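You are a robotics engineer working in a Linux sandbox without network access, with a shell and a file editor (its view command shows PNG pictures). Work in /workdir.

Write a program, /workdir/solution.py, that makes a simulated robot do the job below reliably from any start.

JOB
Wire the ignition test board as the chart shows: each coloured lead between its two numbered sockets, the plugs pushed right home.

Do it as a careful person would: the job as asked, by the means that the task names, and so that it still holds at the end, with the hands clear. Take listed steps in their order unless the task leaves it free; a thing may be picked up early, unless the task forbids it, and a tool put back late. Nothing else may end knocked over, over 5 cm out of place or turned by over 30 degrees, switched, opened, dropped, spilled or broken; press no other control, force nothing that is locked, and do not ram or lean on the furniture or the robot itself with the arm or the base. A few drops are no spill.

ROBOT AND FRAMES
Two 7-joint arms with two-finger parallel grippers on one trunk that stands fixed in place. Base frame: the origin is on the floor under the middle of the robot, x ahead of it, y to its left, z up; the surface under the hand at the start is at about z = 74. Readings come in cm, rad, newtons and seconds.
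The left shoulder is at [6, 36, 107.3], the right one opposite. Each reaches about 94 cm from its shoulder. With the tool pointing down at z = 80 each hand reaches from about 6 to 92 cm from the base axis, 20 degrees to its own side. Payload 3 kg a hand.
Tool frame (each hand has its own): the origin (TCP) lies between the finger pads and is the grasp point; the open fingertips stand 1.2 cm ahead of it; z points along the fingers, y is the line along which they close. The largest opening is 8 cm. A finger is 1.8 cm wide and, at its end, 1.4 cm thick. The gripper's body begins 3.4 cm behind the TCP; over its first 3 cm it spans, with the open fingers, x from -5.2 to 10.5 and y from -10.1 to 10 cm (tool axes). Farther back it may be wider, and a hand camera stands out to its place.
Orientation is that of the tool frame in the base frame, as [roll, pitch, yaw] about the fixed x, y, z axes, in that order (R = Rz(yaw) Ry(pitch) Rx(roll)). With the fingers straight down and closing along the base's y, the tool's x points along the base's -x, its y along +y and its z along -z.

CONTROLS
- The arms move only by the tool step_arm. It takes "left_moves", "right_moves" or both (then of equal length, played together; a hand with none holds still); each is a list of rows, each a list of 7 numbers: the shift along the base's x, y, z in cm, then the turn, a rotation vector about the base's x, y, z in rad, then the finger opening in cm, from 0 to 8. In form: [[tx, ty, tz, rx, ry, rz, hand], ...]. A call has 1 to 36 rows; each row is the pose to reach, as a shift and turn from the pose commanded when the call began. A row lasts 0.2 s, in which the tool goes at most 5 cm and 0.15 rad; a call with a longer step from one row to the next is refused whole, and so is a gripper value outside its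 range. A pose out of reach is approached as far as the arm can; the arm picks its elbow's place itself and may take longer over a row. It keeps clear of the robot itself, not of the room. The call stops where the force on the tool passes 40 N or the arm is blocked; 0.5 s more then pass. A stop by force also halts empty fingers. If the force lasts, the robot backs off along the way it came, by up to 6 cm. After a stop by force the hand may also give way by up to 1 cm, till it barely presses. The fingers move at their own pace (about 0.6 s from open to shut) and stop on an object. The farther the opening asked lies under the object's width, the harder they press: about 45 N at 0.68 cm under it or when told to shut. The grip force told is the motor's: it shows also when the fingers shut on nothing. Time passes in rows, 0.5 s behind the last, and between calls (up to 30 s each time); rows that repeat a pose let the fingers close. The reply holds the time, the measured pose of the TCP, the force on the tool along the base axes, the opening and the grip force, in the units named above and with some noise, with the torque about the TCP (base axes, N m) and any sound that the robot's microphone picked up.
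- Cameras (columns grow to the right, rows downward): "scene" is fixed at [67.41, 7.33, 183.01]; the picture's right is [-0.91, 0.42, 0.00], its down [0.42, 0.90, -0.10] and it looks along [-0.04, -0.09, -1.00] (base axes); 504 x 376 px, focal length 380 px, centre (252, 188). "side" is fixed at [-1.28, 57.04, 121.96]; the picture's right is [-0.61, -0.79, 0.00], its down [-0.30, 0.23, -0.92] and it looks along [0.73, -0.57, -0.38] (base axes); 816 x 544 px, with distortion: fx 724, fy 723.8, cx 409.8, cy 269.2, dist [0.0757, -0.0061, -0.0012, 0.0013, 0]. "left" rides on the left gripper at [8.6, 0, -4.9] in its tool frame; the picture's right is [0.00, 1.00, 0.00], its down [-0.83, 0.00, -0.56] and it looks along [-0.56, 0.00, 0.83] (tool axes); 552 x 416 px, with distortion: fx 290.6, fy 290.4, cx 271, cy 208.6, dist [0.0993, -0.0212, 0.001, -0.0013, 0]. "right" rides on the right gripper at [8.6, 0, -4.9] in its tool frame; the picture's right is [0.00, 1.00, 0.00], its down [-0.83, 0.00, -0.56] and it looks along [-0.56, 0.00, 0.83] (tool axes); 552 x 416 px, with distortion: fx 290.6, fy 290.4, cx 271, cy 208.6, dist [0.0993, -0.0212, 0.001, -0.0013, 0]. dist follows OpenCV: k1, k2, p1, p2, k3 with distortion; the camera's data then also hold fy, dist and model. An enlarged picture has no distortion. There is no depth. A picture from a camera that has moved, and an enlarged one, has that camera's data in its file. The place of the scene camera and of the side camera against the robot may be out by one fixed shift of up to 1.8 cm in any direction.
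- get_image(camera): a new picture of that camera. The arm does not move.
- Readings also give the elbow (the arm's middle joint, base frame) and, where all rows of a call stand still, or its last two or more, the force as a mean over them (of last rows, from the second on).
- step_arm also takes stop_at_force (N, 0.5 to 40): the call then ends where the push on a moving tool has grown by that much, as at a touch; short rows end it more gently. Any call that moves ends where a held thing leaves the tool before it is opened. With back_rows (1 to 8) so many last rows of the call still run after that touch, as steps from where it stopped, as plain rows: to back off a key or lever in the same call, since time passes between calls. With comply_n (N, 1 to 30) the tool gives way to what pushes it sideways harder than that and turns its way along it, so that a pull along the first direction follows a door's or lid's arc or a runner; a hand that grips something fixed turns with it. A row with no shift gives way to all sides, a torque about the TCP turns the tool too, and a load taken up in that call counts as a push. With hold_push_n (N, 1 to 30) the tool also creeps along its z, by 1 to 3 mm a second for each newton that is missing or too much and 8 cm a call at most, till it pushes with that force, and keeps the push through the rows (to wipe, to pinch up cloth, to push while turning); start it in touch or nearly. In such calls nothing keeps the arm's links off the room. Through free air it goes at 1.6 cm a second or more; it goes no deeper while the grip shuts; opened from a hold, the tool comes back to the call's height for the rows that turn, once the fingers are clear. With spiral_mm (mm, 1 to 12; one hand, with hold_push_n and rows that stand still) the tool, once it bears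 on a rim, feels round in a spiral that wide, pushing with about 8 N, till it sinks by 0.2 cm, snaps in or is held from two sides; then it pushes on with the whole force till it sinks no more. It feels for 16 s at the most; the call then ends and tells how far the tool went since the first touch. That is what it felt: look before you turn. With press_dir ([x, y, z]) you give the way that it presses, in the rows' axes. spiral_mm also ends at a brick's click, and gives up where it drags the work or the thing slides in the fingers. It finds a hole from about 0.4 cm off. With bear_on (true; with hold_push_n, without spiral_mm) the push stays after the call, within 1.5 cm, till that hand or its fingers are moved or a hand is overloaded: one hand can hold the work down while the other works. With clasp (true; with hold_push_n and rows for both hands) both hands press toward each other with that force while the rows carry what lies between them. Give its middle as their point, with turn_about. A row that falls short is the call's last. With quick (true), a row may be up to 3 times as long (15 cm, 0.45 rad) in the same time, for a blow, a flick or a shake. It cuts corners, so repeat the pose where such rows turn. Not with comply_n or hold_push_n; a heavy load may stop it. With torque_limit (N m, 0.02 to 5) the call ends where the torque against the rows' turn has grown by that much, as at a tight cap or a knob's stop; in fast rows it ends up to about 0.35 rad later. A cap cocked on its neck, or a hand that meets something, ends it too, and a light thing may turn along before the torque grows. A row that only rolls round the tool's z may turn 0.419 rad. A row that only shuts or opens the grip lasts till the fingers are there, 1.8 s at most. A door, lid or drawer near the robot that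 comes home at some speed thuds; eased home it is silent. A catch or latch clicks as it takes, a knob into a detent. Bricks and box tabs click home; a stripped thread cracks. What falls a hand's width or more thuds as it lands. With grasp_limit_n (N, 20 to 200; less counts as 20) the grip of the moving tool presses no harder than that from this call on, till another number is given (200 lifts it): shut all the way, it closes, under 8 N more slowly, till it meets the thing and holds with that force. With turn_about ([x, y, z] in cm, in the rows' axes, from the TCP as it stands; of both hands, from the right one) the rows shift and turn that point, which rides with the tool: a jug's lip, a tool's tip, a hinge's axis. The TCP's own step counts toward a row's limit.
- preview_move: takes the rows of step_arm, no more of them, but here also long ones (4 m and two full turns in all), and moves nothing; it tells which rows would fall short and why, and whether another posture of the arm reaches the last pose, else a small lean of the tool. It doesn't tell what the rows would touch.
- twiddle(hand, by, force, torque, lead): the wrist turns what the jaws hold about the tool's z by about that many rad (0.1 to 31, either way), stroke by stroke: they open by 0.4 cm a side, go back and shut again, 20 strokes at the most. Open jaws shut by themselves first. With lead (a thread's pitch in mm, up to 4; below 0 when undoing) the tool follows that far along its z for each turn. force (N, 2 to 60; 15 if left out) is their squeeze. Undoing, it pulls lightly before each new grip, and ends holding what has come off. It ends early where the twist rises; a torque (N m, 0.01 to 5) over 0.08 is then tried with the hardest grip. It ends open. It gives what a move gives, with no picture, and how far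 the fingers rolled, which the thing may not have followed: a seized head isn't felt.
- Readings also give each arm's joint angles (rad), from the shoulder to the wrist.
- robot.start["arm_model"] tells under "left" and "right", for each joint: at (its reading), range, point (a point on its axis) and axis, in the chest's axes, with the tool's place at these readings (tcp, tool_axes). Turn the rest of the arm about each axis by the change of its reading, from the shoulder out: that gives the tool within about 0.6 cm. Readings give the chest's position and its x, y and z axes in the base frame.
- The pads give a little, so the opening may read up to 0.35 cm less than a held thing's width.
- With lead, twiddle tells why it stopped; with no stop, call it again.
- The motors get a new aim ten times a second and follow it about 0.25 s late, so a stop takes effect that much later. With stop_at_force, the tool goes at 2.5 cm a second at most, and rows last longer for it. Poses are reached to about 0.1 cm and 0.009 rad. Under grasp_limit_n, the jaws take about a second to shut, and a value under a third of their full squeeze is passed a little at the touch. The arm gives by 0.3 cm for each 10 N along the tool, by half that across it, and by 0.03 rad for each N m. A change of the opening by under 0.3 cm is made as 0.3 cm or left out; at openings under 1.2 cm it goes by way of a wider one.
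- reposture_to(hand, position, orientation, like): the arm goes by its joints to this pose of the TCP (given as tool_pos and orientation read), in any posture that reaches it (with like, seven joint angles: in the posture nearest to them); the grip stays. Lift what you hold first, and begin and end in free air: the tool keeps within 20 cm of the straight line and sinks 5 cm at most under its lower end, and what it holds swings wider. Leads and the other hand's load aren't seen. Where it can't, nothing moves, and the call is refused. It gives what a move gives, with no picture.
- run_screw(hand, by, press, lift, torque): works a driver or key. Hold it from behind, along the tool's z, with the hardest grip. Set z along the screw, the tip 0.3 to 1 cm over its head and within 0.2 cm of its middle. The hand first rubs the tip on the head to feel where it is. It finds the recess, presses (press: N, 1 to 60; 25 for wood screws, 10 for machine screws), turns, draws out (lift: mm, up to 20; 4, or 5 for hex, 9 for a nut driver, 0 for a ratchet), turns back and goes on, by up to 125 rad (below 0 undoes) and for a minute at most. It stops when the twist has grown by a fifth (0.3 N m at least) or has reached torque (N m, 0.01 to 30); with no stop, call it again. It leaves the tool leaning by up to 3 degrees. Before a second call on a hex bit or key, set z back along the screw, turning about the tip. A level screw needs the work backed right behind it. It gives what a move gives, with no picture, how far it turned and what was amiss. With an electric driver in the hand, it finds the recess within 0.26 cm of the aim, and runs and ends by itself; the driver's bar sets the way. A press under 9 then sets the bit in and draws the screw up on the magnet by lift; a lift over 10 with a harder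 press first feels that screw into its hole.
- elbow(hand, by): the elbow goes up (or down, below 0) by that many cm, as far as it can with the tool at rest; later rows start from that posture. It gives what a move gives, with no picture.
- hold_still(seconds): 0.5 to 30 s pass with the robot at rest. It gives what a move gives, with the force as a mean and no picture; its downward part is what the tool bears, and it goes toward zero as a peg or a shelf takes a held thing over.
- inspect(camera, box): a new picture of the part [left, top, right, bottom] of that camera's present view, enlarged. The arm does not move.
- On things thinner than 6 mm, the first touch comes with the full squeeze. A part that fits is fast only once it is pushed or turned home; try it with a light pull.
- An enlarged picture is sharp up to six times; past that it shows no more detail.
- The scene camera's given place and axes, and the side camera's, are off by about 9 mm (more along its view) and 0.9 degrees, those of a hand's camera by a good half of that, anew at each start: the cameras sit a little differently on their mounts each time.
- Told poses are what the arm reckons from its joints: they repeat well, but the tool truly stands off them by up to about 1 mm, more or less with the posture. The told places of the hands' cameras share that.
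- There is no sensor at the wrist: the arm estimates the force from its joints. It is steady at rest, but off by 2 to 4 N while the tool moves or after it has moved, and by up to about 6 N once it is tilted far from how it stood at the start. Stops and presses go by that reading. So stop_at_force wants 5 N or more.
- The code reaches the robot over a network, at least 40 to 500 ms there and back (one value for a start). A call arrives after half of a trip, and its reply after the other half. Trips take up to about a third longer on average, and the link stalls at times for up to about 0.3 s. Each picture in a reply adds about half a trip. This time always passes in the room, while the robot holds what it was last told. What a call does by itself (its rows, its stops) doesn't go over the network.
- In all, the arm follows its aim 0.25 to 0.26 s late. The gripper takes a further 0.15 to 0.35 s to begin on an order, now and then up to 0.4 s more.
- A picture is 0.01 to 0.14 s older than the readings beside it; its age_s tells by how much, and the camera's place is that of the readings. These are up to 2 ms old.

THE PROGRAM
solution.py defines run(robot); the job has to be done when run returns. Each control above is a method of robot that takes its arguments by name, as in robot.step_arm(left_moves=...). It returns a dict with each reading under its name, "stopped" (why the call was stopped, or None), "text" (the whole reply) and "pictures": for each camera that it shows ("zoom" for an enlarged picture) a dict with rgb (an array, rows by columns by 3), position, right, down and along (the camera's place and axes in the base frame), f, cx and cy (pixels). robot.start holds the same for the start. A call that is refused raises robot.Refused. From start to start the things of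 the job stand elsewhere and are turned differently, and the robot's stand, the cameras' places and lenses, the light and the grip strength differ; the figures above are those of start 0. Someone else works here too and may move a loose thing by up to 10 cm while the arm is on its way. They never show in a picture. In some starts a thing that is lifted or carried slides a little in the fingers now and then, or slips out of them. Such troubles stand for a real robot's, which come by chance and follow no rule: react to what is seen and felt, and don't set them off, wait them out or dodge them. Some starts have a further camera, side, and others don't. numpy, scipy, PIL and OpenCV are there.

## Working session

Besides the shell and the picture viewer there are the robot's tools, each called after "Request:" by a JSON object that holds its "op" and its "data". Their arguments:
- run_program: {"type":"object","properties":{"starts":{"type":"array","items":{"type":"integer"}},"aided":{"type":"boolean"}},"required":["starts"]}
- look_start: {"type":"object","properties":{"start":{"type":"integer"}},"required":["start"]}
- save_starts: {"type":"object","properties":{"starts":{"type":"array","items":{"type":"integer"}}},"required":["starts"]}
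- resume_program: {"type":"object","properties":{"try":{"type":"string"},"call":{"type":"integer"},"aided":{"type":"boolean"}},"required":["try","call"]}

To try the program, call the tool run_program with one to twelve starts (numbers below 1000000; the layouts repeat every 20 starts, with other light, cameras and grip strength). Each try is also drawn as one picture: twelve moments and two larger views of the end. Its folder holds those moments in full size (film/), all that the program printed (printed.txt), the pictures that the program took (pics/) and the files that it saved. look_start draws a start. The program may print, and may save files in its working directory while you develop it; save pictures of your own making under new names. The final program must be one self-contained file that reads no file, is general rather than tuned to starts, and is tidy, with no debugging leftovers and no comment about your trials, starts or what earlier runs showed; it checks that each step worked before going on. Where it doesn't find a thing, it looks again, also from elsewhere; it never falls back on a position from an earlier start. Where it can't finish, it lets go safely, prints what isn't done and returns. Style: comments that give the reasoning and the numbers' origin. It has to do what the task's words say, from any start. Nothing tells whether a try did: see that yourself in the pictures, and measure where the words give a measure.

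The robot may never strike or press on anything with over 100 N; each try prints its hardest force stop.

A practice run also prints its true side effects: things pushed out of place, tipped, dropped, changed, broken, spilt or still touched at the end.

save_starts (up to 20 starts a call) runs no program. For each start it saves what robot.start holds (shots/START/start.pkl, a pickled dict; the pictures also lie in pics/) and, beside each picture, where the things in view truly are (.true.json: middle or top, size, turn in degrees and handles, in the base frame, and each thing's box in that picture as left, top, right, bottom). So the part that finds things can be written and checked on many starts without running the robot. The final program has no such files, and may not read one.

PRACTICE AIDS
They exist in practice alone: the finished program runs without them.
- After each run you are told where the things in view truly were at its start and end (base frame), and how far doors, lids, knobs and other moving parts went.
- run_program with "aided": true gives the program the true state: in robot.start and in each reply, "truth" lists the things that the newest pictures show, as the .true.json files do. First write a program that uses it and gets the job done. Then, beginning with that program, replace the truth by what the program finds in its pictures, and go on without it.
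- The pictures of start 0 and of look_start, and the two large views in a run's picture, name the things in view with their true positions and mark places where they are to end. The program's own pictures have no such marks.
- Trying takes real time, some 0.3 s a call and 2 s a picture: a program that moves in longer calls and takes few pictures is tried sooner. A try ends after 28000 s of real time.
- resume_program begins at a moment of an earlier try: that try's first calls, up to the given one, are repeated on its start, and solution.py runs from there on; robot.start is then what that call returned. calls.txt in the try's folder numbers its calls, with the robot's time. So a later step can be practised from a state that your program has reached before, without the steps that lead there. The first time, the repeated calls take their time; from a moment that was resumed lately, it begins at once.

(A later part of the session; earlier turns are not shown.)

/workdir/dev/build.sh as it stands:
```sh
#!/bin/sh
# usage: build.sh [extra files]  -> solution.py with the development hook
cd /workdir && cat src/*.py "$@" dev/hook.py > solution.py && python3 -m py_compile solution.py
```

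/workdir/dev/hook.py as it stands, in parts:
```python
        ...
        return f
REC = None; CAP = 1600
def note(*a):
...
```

```bash
cd /workdir && cat src/i_main.py
```

```text
# ---------------------------------------------------------------- the job

def let_go(hand, bench, pointing):
    """After a step that failed: lays down a plug that the hand holds, and gets into free air.

    One that is `pointing` along the fingers is let go aslant, with its cord under them.
    Upright, it would topple and hook the cord over a pad.
    """
    if hand.opening == 0 and (not holds_plug(hand) or hand.pose.origin[2] < bench.z + 2.5):
        hand.grip(hand.width + 1.2)
    if hand.pose.origin[2] < bench.z + 14:
        hand.move(*map(hand.eased, bench.way_down(hand.pose)[-2::-1]), speed=1.5)
    if abs(yaw_and_lean(hand.pose)[1]) > 30:
        hand.travel(hand.upright(hand.pose.origin))
    if hand.opening == 0:
        low = Frame(bench.beside(hand.side, 10, 32, 4.5), tool_axes(90 * hand.side, -50 * pointing))
        high = low.shifted(13 * UP)
        hand.travel(hand.upright(high.origin), high, low.shifted(3 * UP), speed=CARRY)
        hand.feel(low, force=10)
        hand.grip(3.0)
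        hand.travel(low.shifted(-5 * low.axes[:, 2]), high, hand.upright(high.origin))


def get_ready(hand, bench):
    """Both arms in a good posture, the helper waiting, and the seated plugs known."""
    helper = hand.other
    if hand.heard_pop or helper.heard_pop:
        helper.move(helper.home())
        check_sockets([hand, helper], bench)
    for arm in (hand, helper):
        arm.raise_elbow()
        arm.unwind(bench.beside(arm.side, 0, 34, 0)[1], limit=1.0)
    if helper.distance_to(waiting_pose(helper, bench)) > 1:
        helper.move(waiting_pose(helper, bench))


def take_plug(hand, bench, colour, filled, misses):
    """Gets a plug of the lead into the fingers, pointing along them, or lays the lead out.

    Returns None in the second case, else the place of the lead's far end and whether
    that still hangs in the air.
    """
    for again in (False, True):
        views = scan(hand, bench, again)
        plugs = find_plugs(bench, views, colour)[:2 - len(filled)]
        if plugs:
            break
    grasps = sorted((grasp[0] - plug.match / 3, k) for k, plug in enumerate(plugs)
                    if (grasp := plug_grasp(hand, bench, views, plug, ROOM)))
    note("grasps", grasps, misses)
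    landing, _ = landing_place(hand, bench, views, colour)
    if grasps and misses % 3 < 2:
        tip = pick_plug(hand, bench, views, colour, plugs[grasps[misses % len(grasps)][1]])
        hand.unwind(bench.beside(hand.side, 0, 30, 0)[1], limit=1.3)
        anchor = bench.hole(filled[0]) if filled else None
        turn_plug(hand, bench, tip, anchor)
        return (anchor, False) if filled else (landing, True)
    if filled:      # the loose end is out of reach, but its own cord can fetch it
        unplug(hand, bench, filled[0], landing, misses)
        return landing, True
    return lay_out(hand, bench, views, colour, plugs)


def wire_lead(hand, bench, colour, sockets):
    global COLOUR; COLOUR = colour
    # The socket on the hand's own side first: the loose end then stays beside the board.
    sockets = sorted(sockets, key=lambda socket: -hand.side * SOCKETS[socket][1])
    misses = 0
    for _ in range(9):
        far_end = None
        try:
            get_ready(hand, bench)
            filled = [socket for socket in sockets if socket in bench.seated]
            if filled == sockets:
                return
            far_end = take_plug(hand, bench, colour, filled, misses)
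            misses = 0
            if far_end is not None:
                socket = next(socket for socket in sockets if socket not in bench.seated)
                insert(hand, bench, socket, colour, *far_end)
        except Trouble as trouble:
            print(f"{colour} lead: {trouble}")
            note("TROUBLE", hand.pose.origin, hand.width)
            misses += 1
            if hand.other.opening == 0 or abs(hand.other.pose.origin[1] - hand.pose.origin[1]) < 30:
                with contextlib.suppress(Trouble):
                    withdraw(hand.other, bench)
            with contextlib.suppress(Trouble):
                let_go(hand, bench, pointing=far_end is not None)


def share_leads(hands, bench, wiring):
    """The unfinished leads of each hand.

    The one that leaves the barest landing place comes first, as the others need that too.
    """
    todo = [colour for colour, sockets in wiring.items() if not set(sockets) <= set(bench.seated)]
    seen = {}
    for hand in hands:
        views = scan(hand, bench)
        hand.travel(hand.home())
        for colour in todo:
            plugs = find_plugs(bench, views, colour)[:2]
            holders = [seat.hand for seat in bench.seated.values() if seat.colour == colour]
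            # Where no plug shows, the side with more of the cord wins.
            weight = (sum(plug.match for plug in plugs) + 10 * (hand in holders)
                      + 1e-4 * len(find_cord(bench, views, colour, [])) * (not plugs))
            if weight >= seen.get(colour, (0,))[0]:
                seen[colour] = weight, hand, landing_place(hand, bench, views, colour)[1]
    return {hand: sorted((colour for colour in todo if seen[colour][1] is hand),
                         key=lambda colour: seen[colour][2]) for hand in hands}


def wire_board(hands, bench, wiring):
    for _ in range(3):  # later rounds redo what a snagged cord has pulled out
        for hand, colours in share_leads(hands, bench, wiring).items():
            note("share", hand.name, colours)
            for colour in colours:
                wire_lead(hand, bench, colour, wiring[colour])
            hand.other.move(hand.other.home())
            hand.travel(hand.home())
        check_sockets(hands, bench)
        if len(bench.seated) == len(SOCKETS):
            return
    raise Trouble(f"no plug in sockets {sorted(set(SOCKETS) - set(bench.seated))}")


def run(robot):
    hands = [Hand(robot, "left", 1), Hand(robot, "right", -1)]
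    hands[0].other, hands[1].other = hands[1], hands[0]
    try:
        for hand in hands:
            hand.move(hand.pose.shifted((-5, 0, 0)), hand.home())
        board = survey_board(hands)
        chart, wiring = read_chart(hands, board)
        print("The chart says:", wiring)
        save_cal(board, hands, chart)
        wire_board(hands, Bench(board, chart), wiring)
        print("All twelve plugs are home.")
    except Trouble as trouble:
        print("Not done:", trouble)
        for hand in hands:
            with contextlib.suppress(Trouble):
                hand.grip(4.0)
                hand.move(hand.pose.shifted(max(0, 96 - hand.pose.origin[2]) * UP), hand.home())
```

```bash
cd /workdir && sed -i 's/CAP = 1600/CAP = 2200/' dev/hook.py && sh dev/build.sh && rm -rf dev/src_024 && cp -r src dev/src_024 && tail -3 solution.py
```

```text
    except Exception:
        _tb.print_exc(file=_sys.stdout); print('CRASH', _tb.format_exc()[-300:], file=out)
    print('cpu', round(_time.process_time() - t0, 1)); _sys.stdout = out
```

Request:
{"op": "run_program", "data": {"starts": [1000,1001,1002,1003,1004,1005,1006,1007,1009,1011,1013,1059]}}

```text
start 1000: the program ran to its end; ended at 1163 s after 574 calls; force stops 1, the hardest at 40 N; side effects: none; picture: runs/024_start1000/film.png
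truly, at the start (base frame, cm): red lead middle [58.0, 31.9, 74.3]; red plug middle [52.7, 21.2, 74.6], turned 167.0 degrees; red plug middle [57.8, 20.2, 74.6], turned 167.0 degrees; blue lead middle [64.4, 32.2, 74.3]; blue plug middle [66.7, 20.5, 74.6], turned 24.0 degrees; blue plug middle [71.5, 22.7, 74.6], turned 25.0 degrees; white lead middle [78.9, 35.0, 74.3]; white plug middle [78.5, 23.2, 74.6], turned -170.0 degrees; white plug middle [83.6, 24.2, 74.6], turned 10.0 degrees; yellow lead middle [61.5, -42.6, 74.3]; yellow plug middle [55.6, -32.3, 74.6], turned -163.0 degrees; yellow plug middle [60.6, -30.8, 74.6], turned 17.0 degrees; green lead middle [69.4, -43.7, 74.3]; green plug middle [68.2, -32.0, 74.6], turned 173.0 degrees; green plug middle [73.4, -32.6, 74.6], turned -7.0 degrees; black lead middle [85.7, -42.6, 74.3]
truly, at the end (base frame, cm): red lead middle [59.7, 9.7, 79.6]; red plug middle [63.5, 11.4, 79.2], turned -170.0 degrees; red plug middle [55.5, -1.4, 79.2], turned -99.0 degrees; blue lead middle [65.6, 1.4, 79.8]; blue plug middle [55.5, -4.8, 79.2], turned -164.0 degrees; blue plug middle [63.5, 8.0, 79.2], turned -152.0 degrees; white lead middle [64.2, 11.3, 80.7]; white plug middle [55.5, 9.7, 79.2], turned 28.0 degrees; white plug middle [63.5, 4.6, 79.2], turned 15.0 degrees; yellow lead middle [61.5, -8.3, 83.1]; yellow plug middle [63.5, -18.0, 79.2], turned -6.0 degrees; yellow plug middle [55.5, 6.3, 79.2], turned -84.0 degrees; green lead middle [62.9, -14.2, 81.9]; green plug middle [55.5, -18.0, 79.2], turned -17.0 degrees; green plug middle [55.5, -8.2, 79.2], turned -45.0 degrees; black lead middle [65.1, -14.6, 81.7]

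start 1001: the program ran to its end; ended at 1136 s after 559 calls; force stops 0; side effects: none; picture: runs/024_start1001/film.png
truly, at the start (base frame, cm): red lead middle [32.9, 32.0, 74.3]; red plug middle [30.6, 20.5, 74.6], turned -179.0 degrees; red plug middle [35.8, 20.6, 74.6], turned 2.0 degrees; blue lead middle [45.4, 36.0, 74.3]; blue plug middle [39.3, 25.9, 74.6], turned 162.0 degrees; blue plug middle [44.2, 24.3, 74.6], turned 161.0 degrees; white lead middle [57.3, 35.4, 74.3]; white plug middle [54.9, 23.8, 74.6], turned -179.0 degrees; white plug middle [60.1, 23.9, 74.6], turned 1.0 degrees; yellow lead middle [29.6, -42.5, 74.3]; yellow plug middle [30.3, -30.7, 74.6], turned 164.0 degrees; yellow plug middle [35.3, -32.1, 74.6], turned -16.0 degrees; green lead middle [40.9, -43.7, 74.3]; green plug middle [41.9, -32.0, 74.6], turned 163.0 degrees; green plug middle [46.8, -33.5, 74.6], turned -17.0 degrees; black lead middle [51.3, -39.7, 74.3]
truly, at the end (base frame, cm): red lead middle [41.3, 3.5, 80.8]; red plug middle [31.7, -0.9, 79.2], turned 32.0 degrees; red plug middle [38.6, 12.5, 79.2], turned -147.0 degrees; blue lead middle [42.3, 1.2, 80.3]; blue plug middle [32.1, -4.3, 79.2], turned 64.0 degrees; blue plug middle [38.9, 9.1, 79.2], turned -138.0 degrees; white lead middle [37.8, 13.3, 80.1]; white plug middle [30.8, 10.2, 79.2], turned 36.0 degrees; white plug middle [39.2, 5.8, 79.2], turned -5.0 degrees; yellow lead middle [40.1, -3.5, 82.7]; yellow plug middle [31.1, 6.8, 79.2], turned 53.0 degrees; yellow plug middle [41.1, -16.8, 79.2], turned 15.0 degrees; green lead middle [39.2, -12.1, 80.7]; green plug middle [32.3, -7.6, 79.2], turned 97.0 degrees; green plug middle [33.1, -17.4, 79.2], turned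 -15.0 degrees; black lead middle [42.3, -13.2, 81.6]

start 1002: the program ran to its end; ended at 1270 s after 569 calls; force stops 1, the hardest at 40 N; side effects: none; picture: runs/024_start1002/film.png
truly, at the start (base frame, cm): red lead middle [44.7, 30.4, 74.3]; red plug middle [42.8, 18.7, 74.6], turned -177.0 degrees; red plug middle [48.0, 19.1, 74.6], turned 4.0 degrees; blue lead middle [58.8, 31.4, 74.3]; blue plug middle [54.2, 20.5, 74.6], turned 170.0 degrees; blue plug middle [59.3, 19.6, 74.6], turned 170.0 degrees; white lead middle [70.7, 30.4, 74.2]; white plug middle [64.5, 20.7, 74.6], turned 153.0 degrees; white plug middle [69.2, 18.3, 74.6], turned -27.0 degrees; yellow lead middle [40.1, -47.3, 74.3]; yellow plug middle [41.5, -35.6, 74.6], turned 160.0 degrees; yellow plug middle [46.4, -37.3, 74.6], turned -19.0 degrees; green lead middle [51.9, -43.5, 74.3]; green plug middle [51.2, -31.7, 74.6], turned 171.0 degrees; green plug middle [56.3, -32.5, 74.6], turned -9.0 degrees; black lead middle [64.1, -47.5, 74.3]
truly, at the end (base frame, cm): red lead middle [50.4, 1.7, 80.1]; red plug middle [40.7, -4.1, 79.2], turned 178.0 degrees; red plug middle [47.8, 9.2, 79.2], turned -155.0 degrees; blue lead middle [50.7, -1.3, 80.6]; blue plug middle [48.0, 5.8, 79.2], turned -151.0 degrees; blue plug middle [40.9, -7.5, 79.2], turned -59.0 degrees; white lead middle [46.6, 10.1, 80.1]; white plug middle [40.0, 7.0, 79.2], turned 50.0 degrees; white plug middle [48.3, 2.4, 79.2], turned 54.0 degrees; yellow lead middle [48.9, -8.3, 81.2]; yellow plug middle [40.2, 3.5, 79.2], turned 9.0 degrees; yellow plug middle [49.8, -20.2, 79.2], turned -6.0 degrees; green lead middle [48.1, -18.2, 81.2]; green plug middle [41.1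, -10.9, 79.2], turned -23.0 degrees; green plug middle [41.8, -20.7, 79.2], turned -8.0 degrees; black lead middle [52.6, -15.0, 82.2]

start 1003: the program ran to its end; ended at 1063 s after 540 calls; force stops 0; side effects: none; picture: runs/024_start1003/film.png
truly, at the start (base frame, cm): red lead middle [38.4, 27.2, 74.3]; red plug middle [33.1, 16.7, 74.6], turned 166.0 degrees; red plug middle [38.2, 15.4, 74.6], turned -14.0 degrees; blue lead middle [48.7, 24.8, 74.3]; blue plug middle [48.9, 13.0, 74.6], turned -167.0 degrees; blue plug middle [53.9, 14.2, 74.6], turned -167.0 degrees; white lead middle [64.0, 27.9, 74.3]; white plug middle [58.1, 17.7, 74.6], turned 162.0 degrees; white plug middle [63.0, 16.1, 74.6], turned -17.0 degrees; yellow lead middle [34.1, -50.6, 74.3]; yellow plug middle [33.1, -38.9, 74.6], turned 172.0 degrees; yellow plug middle [38.3, -39.6, 74.6], turned -8.0 degrees; green lead middle [45.7, -52.6, 74.3]; green plug middle [48.1, -41.0, 74.6], turned 156.0 degrees; green plug middle [52.8, -43.2, 74.6], turned -24.0 degrees; black lead middle [64.8, -50.4, 74.3]
truly, at the end (base frame, cm): red lead middle [46.1, -3.7, 80.2]; red plug middle [36.2, -8.2, 79.2], turned 174.0 degrees; red plug middle [44.4, 4.5, 79.2], turned -167.0 degrees; blue lead middle [46.7, -5.4, 81.1]; blue plug middle [44.4, 1.1, 79.2], turned -141.0 degrees; blue plug middle [36.3, -11.6, 79.2], turned -53.0 degrees; white lead middle [45.4, 5.1, 80.1]; white plug middle [36.4, 2.9, 79.2], turned -146.0 degrees; white plug middle [44.3, -2.3, 79.2], turned -128.0 degrees; yellow lead middle [44.5, -13.1, 82.6]; yellow plug middle [36.3, -0.6, 79.2], turned 31.0 degrees; yellow plug middle [44.1, -24.9, 79.2], turned -17.0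 degrees; green lead middle [37.1, -25.0, 79.3]; green plug middle [36.1, -24.8, 79.2], turned -174.0 degrees; green plug middle [36.2, -15.0, 79.2], turned -26.0 degrees; black lead middle [46.2, -21.1, 81.4]

start 1004: the program ran to its end; ended at 1047 s after 529 calls; force stops 0; side effects: none; picture: runs/024_start1004/film.png
truly, at the start (base frame, cm): red lead middle [49.0, 26.0, 74.3]; red plug middle [51.6, 14.5, 74.6], turned -155.0 degrees; red plug middle [56.3, 16.7, 74.6], turned 25.0 degrees; blue lead middle [65.2, 30.6, 74.3]; blue plug middle [62.6, 19.1, 74.6], turned 180.0 degrees; blue plug middle [67.8, 19.1, 74.6], turned 179.0 degrees; white lead middle [79.0, 31.1, 74.3]; white plug middle [72.4, 21.3, 74.6], turned 159.0 degrees; white plug middle [77.2, 19.4, 74.6], turned -21.0 degrees; yellow lead middle [50.1, -48.0, 74.3]; yellow plug middle [49.7, -36.2, 74.6], turned 169.0 degrees; yellow plug middle [54.8, -37.2, 74.6], turned -10.0 degrees; green lead middle [60.9, -46.3, 74.3]; green plug middle [62.0, -34.6, 74.6], turned 162.0 degrees; green plug middle [67.0, -36.2, 74.6], turned -18.0 degrees; black lead middle [77.2, -48.3, 74.3]
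truly, at the end (base frame, cm): red lead middle [60.6, -2.1, 80.6]; red plug middle [51.8, -6.1, 79.2], turned 45.0 degrees; red plug middle [59.0, 7.2, 79.2], turned -167.0 degrees; blue lead middle [61.9, -4.2, 80.2]; blue plug middle [59.2, 3.8, 79.2], turned -155.0 degrees; blue plug middle [52.0, -9.5, 79.2], turned -57.0 degrees; white lead middle [59.4, 8.1, 80.0]; white plug middle [51.1, 5.1, 79.2], turned -153.0 degrees; white plug middle [59.4, 0.4, 79.2], turned 20.0 degrees; yellow lead middle [60.4, -9.8, 82.5]; yellow plug middle [51.3, 1.6, 79.2], turned 35.0 degrees; yellow plug middle [60.9, -22.1, 79.2], turned 22.0 degrees; green lead middle [59.3, -16.8, 80.4]; green plug middle [52.9, -22.7, 79.2], turned -13.0 degrees; green plug middle [52.3, -12.8, 79.2], turned -119.0 degrees; black lead middle [62.2, -18.8, 81.5]

start 1005: the program ran to its end; ended at 1132 s after 549 calls; force stops 0; side effects: none; picture: runs/024_start1005/film.png
truly, at the start (base frame, cm): red lead middle [41.1, 45.6, 74.3]; red plug middle [39.5, 33.9, 74.6], turned -175.0 degrees; red plug middle [44.6, 34.4, 74.6], turned 5.0 degrees; blue lead middle [51.9, 47.0, 74.3]; blue plug middle [48.6, 35.7, 74.6], turned 176.0 degrees; blue plug middle [53.8, 35.4, 74.6], turned -3.0 degrees; white lead middle [59.2, 44.8, 74.3]; white plug middle [59.5, 33.0, 74.6], turned -166.0 degrees; white plug middle [64.5, 34.3, 74.6], turned 14.0 degrees; yellow lead middle [38.0, -30.7, 74.3]; yellow plug middle [38.8, -18.9, 74.6], turned 164.0 degrees; yellow plug middle [43.7, -20.3, 74.6], turned -16.0 degrees; green lead middle [52.2, -32.9, 74.3]; green plug middle [51.3, -21.1, 74.6], turned 172.0 degrees; green plug middle [56.5, -21.9, 74.6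], turned -8.0 degrees; black lead middle [69.0, -31.0, 74.3]
truly, at the end (base frame, cm): red lead middle [51.9, 16.0, 80.8]; red plug middle [41.5, 11.2, 79.2], turned 173.0 degrees; red plug middle [49.4, 24.0, 79.2], turned -166.0 degrees; blue lead middle [51.7, 11.9, 81.0]; blue plug middle [41.6, 7.8, 79.2], turned 55.0 degrees; blue plug middle [49.4, 20.6, 79.2], turned -147.0 degrees; white lead middle [49.6, 25.5, 80.8]; white plug middle [41.5, 22.4, 79.2], turned -145.0 degrees; white plug middle [49.5, 17.3, 79.2], turned 25.0 degrees; yellow lead middle [50.6, 7.0, 81.6]; yellow plug middle [41.5, 18.9, 79.2], turned 13.0 degrees; yellow plug middle [49.6, -5.3, 79.2], turned -7.0 degrees; green lead middle [48.0, -0.2, 80.8]; green plug middle [41.5, 4.5, 79.2], turned 90.0 degrees; green plug middle [41.5, -5.4, 79.2], turned -16.0 degrees; black lead middle [53.0, 3.6, 81.7]

start 1006: the program ran to its end; ended at 1115 s after 544 calls; force stops 0; side effects: none; picture: runs/024_start1006/film.png
truly, at the start (base frame, cm): red lead middle [40.9, 41.4, 74.3]; red plug middle [42.6, 29.7, 74.6], turned -159.0 degrees; red plug middle [47.5, 31.6, 74.6], turned 21.0 degrees; blue lead middle [53.7, 41.6, 74.3]; blue plug middle [52.9, 29.8, 74.6], turned -172.0 degrees; blue plug middle [58.0, 30.6, 74.6], turned -172.0 degrees; white lead middle [65.3, 39.5, 74.3]; white plug middle [64.4, 27.7, 74.6], turned -172.0 degrees; white plug middle [69.5, 28.5, 74.6], turned 9.0 degrees; yellow lead middle [47.6, -35.8, 74.3]; yellow plug middle [42.2, -25.2, 74.6], turned 14.0 degrees; yellow plug middle [47.3, -24.1, 74.6], turned 12.0 degrees; green lead middle [54.2, -37.2, 74.3]; green plug middle [52.1, -25.9, 74.6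], turned -179.0 degrees; green plug middle [57.1, -25.5, 74.6], turned 178.0 degrees; black lead middle [62.4, -36.8, 74.3]
truly, at the end (base frame, cm): red lead middle [52.9, 9.7, 80.3]; red plug middle [42.8, 5.2, 79.2], turned 160.0 degrees; red plug middle [51.0, 17.8, 79.2], turned -174.0 degrees; blue lead middle [52.9, 7.8, 79.8]; blue plug middle [42.7, 1.8, 79.2], turned 164.0 degrees; blue plug middle [51.0, 14.4, 79.2], turned -156.0 degrees; white lead middle [48.9, 19.1, 81.1]; white plug middle [43.0, 16.3, 79.2], turned 28.0 degrees; white plug middle [50.9, 11.0, 79.2], turned -113.0 degrees; yellow lead middle [50.6, 0.3, 82.3]; yellow plug middle [50.5, -11.6, 79.2], turned -4.0 degrees; yellow plug middle [43.0, 12.8, 79.2], turned -91.0 degrees; green lead middle [49.4, -6.8, 80.4]; green plug middle [42.6, -1.6, 79.2], turned 93.0 degrees; green plug middle [42.5, -11.4, 79.2], turned -24.0 degrees; black lead middle [53.5, -7.0, 82.5]

start 1007: the program ran to its end; ended at 1317 s after 588 calls; force stops 0; side effects: none; picture: runs/024_start1007/film.png
truly, at the start (base frame, cm): red lead middle [31.8, 44.0, 74.4]; red plug middle [32.2, 31.8, 74.6], turned -171.0 degrees; red plug middle [35.7, 33.6, 74.6], turned -171.0 degrees; blue lead middle [38.7, 41.5, 74.3]; blue plug middle [43.2, 30.6, 74.6], turned 31.0 degrees; blue plug middle [47.5, 33.5, 74.6], turned 36.0 degrees; white lead middle [59.8, 44.0, 74.3]; white plug middle [55.9, 32.8, 74.6], turned 174.0 degrees; white plug middle [61.1, 32.2, 74.6], turned -6.0 degrees; yellow lead middle [34.6, -31.7, 74.3]; yellow plug middle [30.7, -20.5, 74.6], turned -174.0 degrees; yellow plug middle [35.9, -20.0, 74.6], turned 7.0 degrees; green lead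 middle [46.0, -33.4, 74.3]; green plug middle [42.8, -22.1, 74.6], turned -177.0 degrees; green plug middle [48.0, -21.8, 74.6], turned 3.0 degrees; black lead middle [53.4, -34.6, 74.3]
truly, at the end (base frame, cm): red lead middle [42.3, 13.4, 80.8]; red plug middle [31.9, 8.6, 79.2], turned 171.0 degrees; red plug middle [40.0, 21.3, 79.2], turned -171.0 degrees; blue lead middle [41.4, 9.4, 81.1]; blue plug middle [31.8, 5.2, 79.2], turned 81.0 degrees; blue plug middle [39.9, 17.9, 79.2], turned -159.0 degrees; white lead middle [37.0, 23.2, 80.4]; white plug middle [39.9, 14.5, 79.2], turned 175.0 degrees; white plug middle [32.0, 19.7, 79.2], turned -158.0 degrees; yellow lead middle [41.0, 4.7, 82.2]; yellow plug middle [32.0, 16.3, 79.2], turned 35.0 degrees; yellow plug middle [39.6, -8.1, 79.2], turned -14.0 degrees; green lead middle [39.1, -2.9, 81.5]; green plug middle [31.8, 1.9, 79.2], turned 85.0 degrees; green plug middle [31.6, -8.0, 79.2], turned -21.0 degrees; black lead middle [42.6, -3.6, 82.7]

start 1009: the program ran to its end; ended at 1229 s after 597 calls; force stops 0; side effects: none; picture: runs/024_start1009/film.png
truly, at the start (base frame, cm): red lead middle [42.5, 32.7, 74.2]; red plug middle [43.1, 20.9, 74.6], turned -164.0 degrees; red plug middle [48.1, 22.3, 74.6], turned 16.0 degrees; blue lead middle [60.1, 33.1, 74.3]; blue plug middle [54.4, 23.0, 74.6], turned 162.0 degrees; blue plug middle [59.2, 21.2, 74.6], turned 167.0 degrees; white lead middle [67.1, 38.2, 74.3]; white plug middle [65.5, 26.5, 74.6], turned 178.0 degrees; white plug middle [70.4, 26.9, 74.6], turned 7.0 degrees; yellow lead middle [49.3, -40.4, 74.3]; yellow plug middle [44.1, -29.9, 74.6], turned -166.0 degrees; yellow plug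 middle [49.1, -28.5, 74.6], turned -171.0 degrees; green lead middle [56.0, -41.9, 74.3]; green plug middle [58.4, -30.6, 74.6], turned 159.0 degrees; green plug middle [63.1, -32.4, 74.6], turned 154.0 degrees; black lead middle [74.2, -40.8, 74.3]
truly, at the end (base frame, cm): red lead middle [55.7, 5.2, 80.3]; red plug middle [45.4, -0.2, 79.2], turned 175.0 degrees; red plug middle [53.0, 12.8, 79.2], turned -166.0 degrees; blue lead middle [55.8, 1.7, 80.3]; blue plug middle [53.1, 9.4, 79.2], turned -156.0 degrees; blue plug middle [45.6, -3.6, 79.2], turned 18.0 degrees; white lead middle [53.6, 13.9, 80.3]; white plug middle [45.1, 10.9, 79.2], turned -146.0 degrees; white plug middle [53.2, 6.1, 79.2], turned -109.0 degrees; yellow lead middle [50.6, -7.2, 82.9]; yellow plug middle [54.0, -16.5, 79.2], turned 7.0 degrees; yellow plug middle [45.2, 7.5, 79.2], turned -85.0 degrees; green lead middle [52.3, -14.8, 81.3]; green plug middle [45.7, -7.0, 79.2], turned -18.0 degrees; green plug middle [46.0, -16.8, 79.2], turned -18.0 degrees; black lead middle [56.1, -12.7, 81.7]

start 1011: the program ran to its end; ended at 1090 s after 565 calls; force stops 2, the hardest at 40 N; side effects: none; picture: runs/024_start1011/film.png
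truly, at the start (base frame, cm): red lead middle [42.9, 34.7, 74.3]; red plug middle [35.9, 25.4, 74.6], turned -23.0 degrees; red plug middle [40.5, 23.0, 74.6], turned -21.0 degrees; blue lead middle [47.2, 35.8, 74.3]; blue plug middle [44.8, 24.3, 74.6], turned -8.0 degrees; blue plug middle [49.5, 24.3, 74.6], turned 178.0 degrees; white lead middle [61.2, 34.4, 74.3]; white plug middle [59.3, 22.7, 74.6], turned -176.0 degrees; white plug middle [64.5, 23.1, 74.6], turned 4.0 degrees; yellow lead middle [35.2, -44.1, 74.3]; yellow plug middle [35.3, -32.3, 74.6], turned 167.0 degrees; yellow plug middle [40.3, -33.5, 74.6], turned -13.0 degrees; green lead middle [52.0, -40.1, 74.3]; green plug middle [48.8, -28.7, 74.6], turned 3.0 degrees; green plug middle [54.1, -28.5, 74.6], turned 180.0 degrees; black lead middle [57.5, -40.9, 74.3]
truly, at the end (base frame, cm): red lead middle [46.7, 4.4, 80.7]; red plug middle [36.7, -0.1, 79.2], turned 55.0 degrees; red plug middle [44.3, 12.9, 79.2], turned -174.0 degrees; blue lead middle [44.4, 7.1, 81.3]; blue plug middle [44.4, 9.5, 79.2], turned -142.0 degrees; blue plug middle [36.8, -3.5, 79.2], turned -71.0 degrees; white lead middle [46.6, 11.4, 80.5]; white plug middle [36.4, 11.1, 79.2], turned -145.0 degrees; white plug middle [44.5, 6.1, 79.2], turned 26.0 degrees; yellow lead middle [45.8, -4.1, 82.5]; yellow plug middle [36.5, 7.6, 79.2], turned 35.0 degrees; yellow plug middle [45.2, -16.4, 79.2], turned -14.0 degrees; green lead middle [44.3, -11.5, 82.0]; green plug middle [37.2, -16.7, 79.2], turned -12.0 degrees; green plug middle [36.9, -6.8, 79.2], turned -146.0 degrees; black lead middle [45.3, -8.5, 80.3]

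start 1013: the program ran to its end; ended at 1292 s after 596 calls; force stops 0; side effects: none; picture: runs/024_start1013/film.png
truly, at the start (base frame, cm): red lead middle [39.0, 29.3, 74.3]; red plug middle [38.0, 17.6, 74.6], turned -172.0 degrees; red plug middle [43.1, 18.3, 74.6], turned 8.0 degrees; blue lead middle [48.6, 29.1, 74.3]; blue plug middle [47.9, 17.3, 74.6], turned -171.0 degrees; blue plug middle [53.0, 18.1, 74.6], turned -171.0 degrees; white lead middle [64.0, 29.0, 74.3]; white plug middle [60.0, 17.9, 74.6], turned 173.0 degrees; white plug middle [65.1, 17.2, 74.6], turned -7.0 degrees; yellow lead middle [39.5, -44.3, 74.3]; yellow plug middle [34.3, -34.0, 74.6], turned -168.0 degrees; yellow plug middle [39.2, -32.3, 74.6], turned -168.0 degrees; green lead middle [42.9, -45.9, 74.3]; green plug middle [44.5, -33.7, 74.6], turned 173.0 degrees; green plug middle [48.7, -36.3, 74.6], turned 163.0 degrees; black lead middle [65.2, -45.4, 74.3]
truly, at the end (base frame, cm): red lead middle [45.8, 1.5, 80.2]; red plug middle [36.0, -3.2, 79.2], turned 175.0 degrees; red plug middle [43.7, 9.8, 79.2], turned -174.0 degrees; blue lead middle [46.3, 0.2, 81.4]; blue plug middle [43.8, 6.4, 79.2], turned -147.0 degrees; blue plug middle [36.1, -6.6, 79.2], turned -65.0 degrees; white lead middle [45.9, 8.2, 80.6]; white plug middle [35.8, 7.9, 79.2], turned -165.0 degrees; white plug middle [43.9, 3.0, 79.2], turned -10.0 degrees; yellow lead middle [44.7, -7.1, 82.2]; yellow plug middle [35.9, 4.5, 79.2], turned 32.0 degrees; yellow plug middle [44.3, -19.6, 79.2], turned -12.0 degrees; green lead middle [42.8, -15.7, 81.2]; green plug middle [36.3, -19.8, 79.2], turned -6.0 degrees; green plug middle [36.1, -10.0,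 79.2], turned -157.0 degrees; black lead middle [46.0, -16.2, 81.6]

start 1059: the program ran to its end; ended at 1024 s after 543 calls; force stops 0; side effects: none; picture: runs/024_start1059/film.png
truly, at the start (base frame, cm): red lead middle [35.2, 24.6, 74.3]; red plug middle [33.1, 13.0, 74.6], turned -178.0 degrees; red plug middle [38.3, 13.2, 74.6], turned 2.0 degrees; blue lead middle [49.1, 25.0, 74.3]; blue plug middle [44.9, 14.0, 74.6], turned 171.0 degrees; blue plug middle [50.0, 13.3, 74.6], turned 171.0 degrees; white lead middle [65.9, 25.4, 74.2]; white plug middle [60.6, 15.1, 74.6], turned 162.0 degrees; white plug middle [65.5, 13.4, 74.6], turned -18.0 degrees; yellow lead middle [40.1, -53.2, 74.4]; yellow plug middle [35.0, -42.6, 74.6], turned 12.0 degrees; yellow plug middle [39.9, -41.3, 74.6], turned 1.0 degrees; green lead middle [43.3, -49.3, 74.3]; green plug middle [46.1, -37.9, 74.6], turned 154.0 degrees; green plug middle [50.7, -40.3, 74.6], turned 156.0 degrees; black lead middle [62.6, -52.2, 74.3]
truly, at the end (base frame, cm): red lead middle [48.0, -5.6, 80.4]; red plug middle [37.6, -10.5, 79.2], turned 167.0 degrees; red plug middle [46.0, 2.0, 79.2], turned -169.0 degrees; blue lead middle [48.0, -9.1, 80.3]; blue plug middle [45.9, -1.4, 79.2], turned -154.0 degrees; blue plug middle [37.5, -13.8, 79.2], turned 5.0 degrees; white lead middle [45.6, 3.8, 80.9]; white plug middle [37.9, 0.6, 79.2], turned -78.0 degrees; white plug middle [45.7, -4.7, 79.2], turned 3.0 degrees; yellow lead middle [52.7, -32.6, 77.2]; yellow plug middle [48.3, -48.6, 74.6], turned 159.0 degrees; yellow plug middle [45.0, -27.3, 79.2], turned 19.0 degrees; green lead middle [42.0, -23.3, 80.0]; green plug middle [37.3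, -17.2, 79.2], turned 146.0 degrees; green plug middle [36.9, -27.1, 79.2], turned -178.0 degrees; black lead middle [46.1, -24.4, 81.3]
```

```bash
cd /workdir && for d in runs/024_*; do echo "== $d"; grep -E "lead:|CAUGHT|POP|come out|Not done|All twelve|checked|REACH" $d/my.txt | cut -c1-170; done
```

```text
== runs/024_start1000
[161 310s] CAUGHT [60.257 10.814 91.8  ]
[297 590s] CAUGHT [61.319  2.031 91.94 ]
[384 773s] CAUGHT [52.319  6.858 91.85 ]
[574 1163s] checked [1, 2, 3, 4, 5, 6, 7, 8, 9, 10, 11, 12]
All twelve plugs are home.
== runs/024_start1001
[559 1136s] checked [1, 2, 3, 4, 5, 6, 7, 8, 9, 10, 11, 12]
All twelve plugs are home.
== runs/024_start1002
[569 1270s] checked [1, 2, 3, 4, 5, 6, 7, 8, 9, 10, 11, 12]
All twelve plugs are home.
== runs/024_start1003
[540 1063s] checked [1, 2, 3, 4, 5, 6, 7, 8, 9, 10, 11, 12]
All twelve plugs are home.
== runs/024_start1004
[529 1047s] checked [1, 2, 3, 4, 5, 6, 7, 8, 9, 10, 11, 12]
All twelve plugs are home.
== runs/024_start1005
[434 884s] CAUGHT [38.268 19.495 91.78 ]
[549 1132s] checked [1, 2, 3, 4, 5, 6, 7, 8, 9, 10, 11, 12]
All twelve plugs are home.
== runs/024_start1006
[544 1115s] checked [1, 2, 3, 4, 5, 6, 7, 8, 9, 10, 11, 12]
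All twelve plugs are home.
== runs/024_start1007
[588 1317s] checked [1, 2, 3, 4, 5, 6, 7, 8, 9, 10, 11, 12]
All twelve plugs are home.
== runs/024_start1009
yellow lead: something was under the fingers
yellow lead: something was under the fingers
[597 1229s] checked [1, 2, 3, 4, 5, 6, 7, 8, 9, 10, 11, 12]
All twelve plugs are home.
== runs/024_start1011
[565 1090s] checked [1, 2, 3, 4, 5, 6, 7, 8, 9, 10, 11, 12]
All twelve plugs are home.
== runs/024_start1013
green lead: the left hand cannot reach [ 47. -26. 118.]
[596 1292s] checked [1, 2, 3, 4, 5, 6, 7, 8, 9, 10, 11, 12]
All twelve plugs are home.
== runs/024_start1059
[514 988s] POP [ 44.7  -27.46  81.22] 1.12
yellow lead: the right hand cannot reach [ 42. -29.  96.]
yellow lead: the right hand cannot reach [ 44. -46.  99.]
yellow lead: the right hand cannot reach [ 44. -46.  99.]
yellow lead: the right hand cannot reach [ 44. -46.  99.]
yellow lead: the right hand cannot reach [ 44. -46.  99.]
yellow lead: the right hand cannot reach [ 44. -46.  99.]
yellow lead: the right hand cannot reach [ 44. -46.  99.]
yellow lead: the right hand cannot reach [ 44. -46.  99.]
yellow lead: the right hand cannot reach [ 44. -46.  99.]
Not done: the right hand cannot reach [ 42. -40. 102.]
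```

```bash
cd /workdir && tail -32 runs/024_start1059/my.txt | cut -c1-260; cat dev/sl.py | head -30
```

```text
[493 961s] tip None [0.164 0.066 0.259] -0.259 3.625 0.566 1.12 []
[494 963s] yaws 5 12 [(-0.19, -10), (-0.15, -10), (-0.08, 0), (-0.08, 0)] 8
[497 967s] tip None [0.162 0.029 0.249] -0.249 3.25 0.57 1.12 []
[498 969s] body {'yellow': 1.0} -1.273
[498 969s] yaws 5 15.25 [(-0.17, -20), (-0.07, -20), (-0.06, -10), (-0.01, -10)] 10
[501 973s] tip None [ 0.019 -0.012  0.034] -0.034 0.0 0.632 1.12 []
[502 975s] body {'yellow': 1.0} -1.106
[507 980s] push False 0.686 [ 0.02   0.031 -0.69 ] 0.455 0.678 [ 2.2 -1.1  1.5] 1.12 []
[510 983s] push False 0.897 [ 0.3    0.171 -0.87 ] 0.575 0.642 [3.2 0.7 0. ] 1.12 []
[513 987s] push False 0.813 [-0.19  -0.039 -0.88 ] 0.605 0.638 [1.7 0.6 0.1] 1.12 []
[514 988s] POP [ 44.7  -27.46  81.22] 1.12
[517 992s] push True 0.94 [-0.132 -0.001 -0.94 ] 0.62 0.632 [-0.7  1.2  1.8] 1.12 []
yellow lead: the right hand cannot reach [ 42. -29.  96.]
[521 1003s] TROUBLE [ 41.88 -28.61  92.22] 1.92
yellow lead: the right hand cannot reach [ 44. -46.  99.]
[523 1007s] TROUBLE [ 41.91 -29.45  92.3 ] 1.92
yellow lead: the right hand cannot reach [ 44. -46.  99.]
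[525 1009s] TROUBLE [ 41.91 -29.84  92.28] 1.92
yellow lead: the right hand cannot reach [ 44. -46.  99.]
[527 1010s] TROUBLE [ 41.98 -30.21  92.39] 1.92
yellow lead: the right hand cannot reach [ 44. -46.  99.]
[529 1012s] TROUBLE [ 41.99 -30.6   92.38] 1.92
yellow lead: the right hand cannot reach [ 44. -46.  99.]
[531 1013s] TROUBLE [ 41.99 -30.97  92.37] 1.92
yellow lead: the right hand cannot reach [ 44. -46.  99.]
[533 1015s] TROUBLE [ 42.26 -31.79  92.64] 1.92
yellow lead: the right hand cannot reach [ 44. -46.  99.]
[535 1016s] TROUBLE [ 42.29 -31.96  92.65] 1.92
yellow lead: the right hand cannot reach [ 44. -46.  99.]
[537 1018s] TROUBLE [ 42.3  -32.44  92.73] 1.92
Not done: the right hand cannot reach [ 42. -40. 102.]
cpu 61.3
"""short log: sl.py run start [from_call to_call] [tags to drop]"""
import sys,re
run,st=sys.argv[1:3]; a=int(sys.argv[3]) if len(sys.argv)>3 else 0; b=int(sys.argv[4]) if len(sys.argv)>4 else 1e9
keep=sys.argv[5:] 
n=0
for l in open(f'/workdir/runs/{run}_start{st}/my.txt'):
    m=re.match(r'\[(\d+) (\d+)s\] (\S+)',l)
    if m: n=int(m[1])
    if not a<=n<=b: continue
    if m and keep and m[3] not in keep: continue
    l=l.replace('array','').replace('np.float64','').replace(', dtype=float32','')
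    l=re.sub(r'(-?\d+\.\d\d)\d+',r'\1',l); l=re.sub(r'\s+',' ',l).replace(' ,',',').replace('[ ','[').replace(', ',',').replace('([','[').replace('])',']')
    print(l[:230])
```

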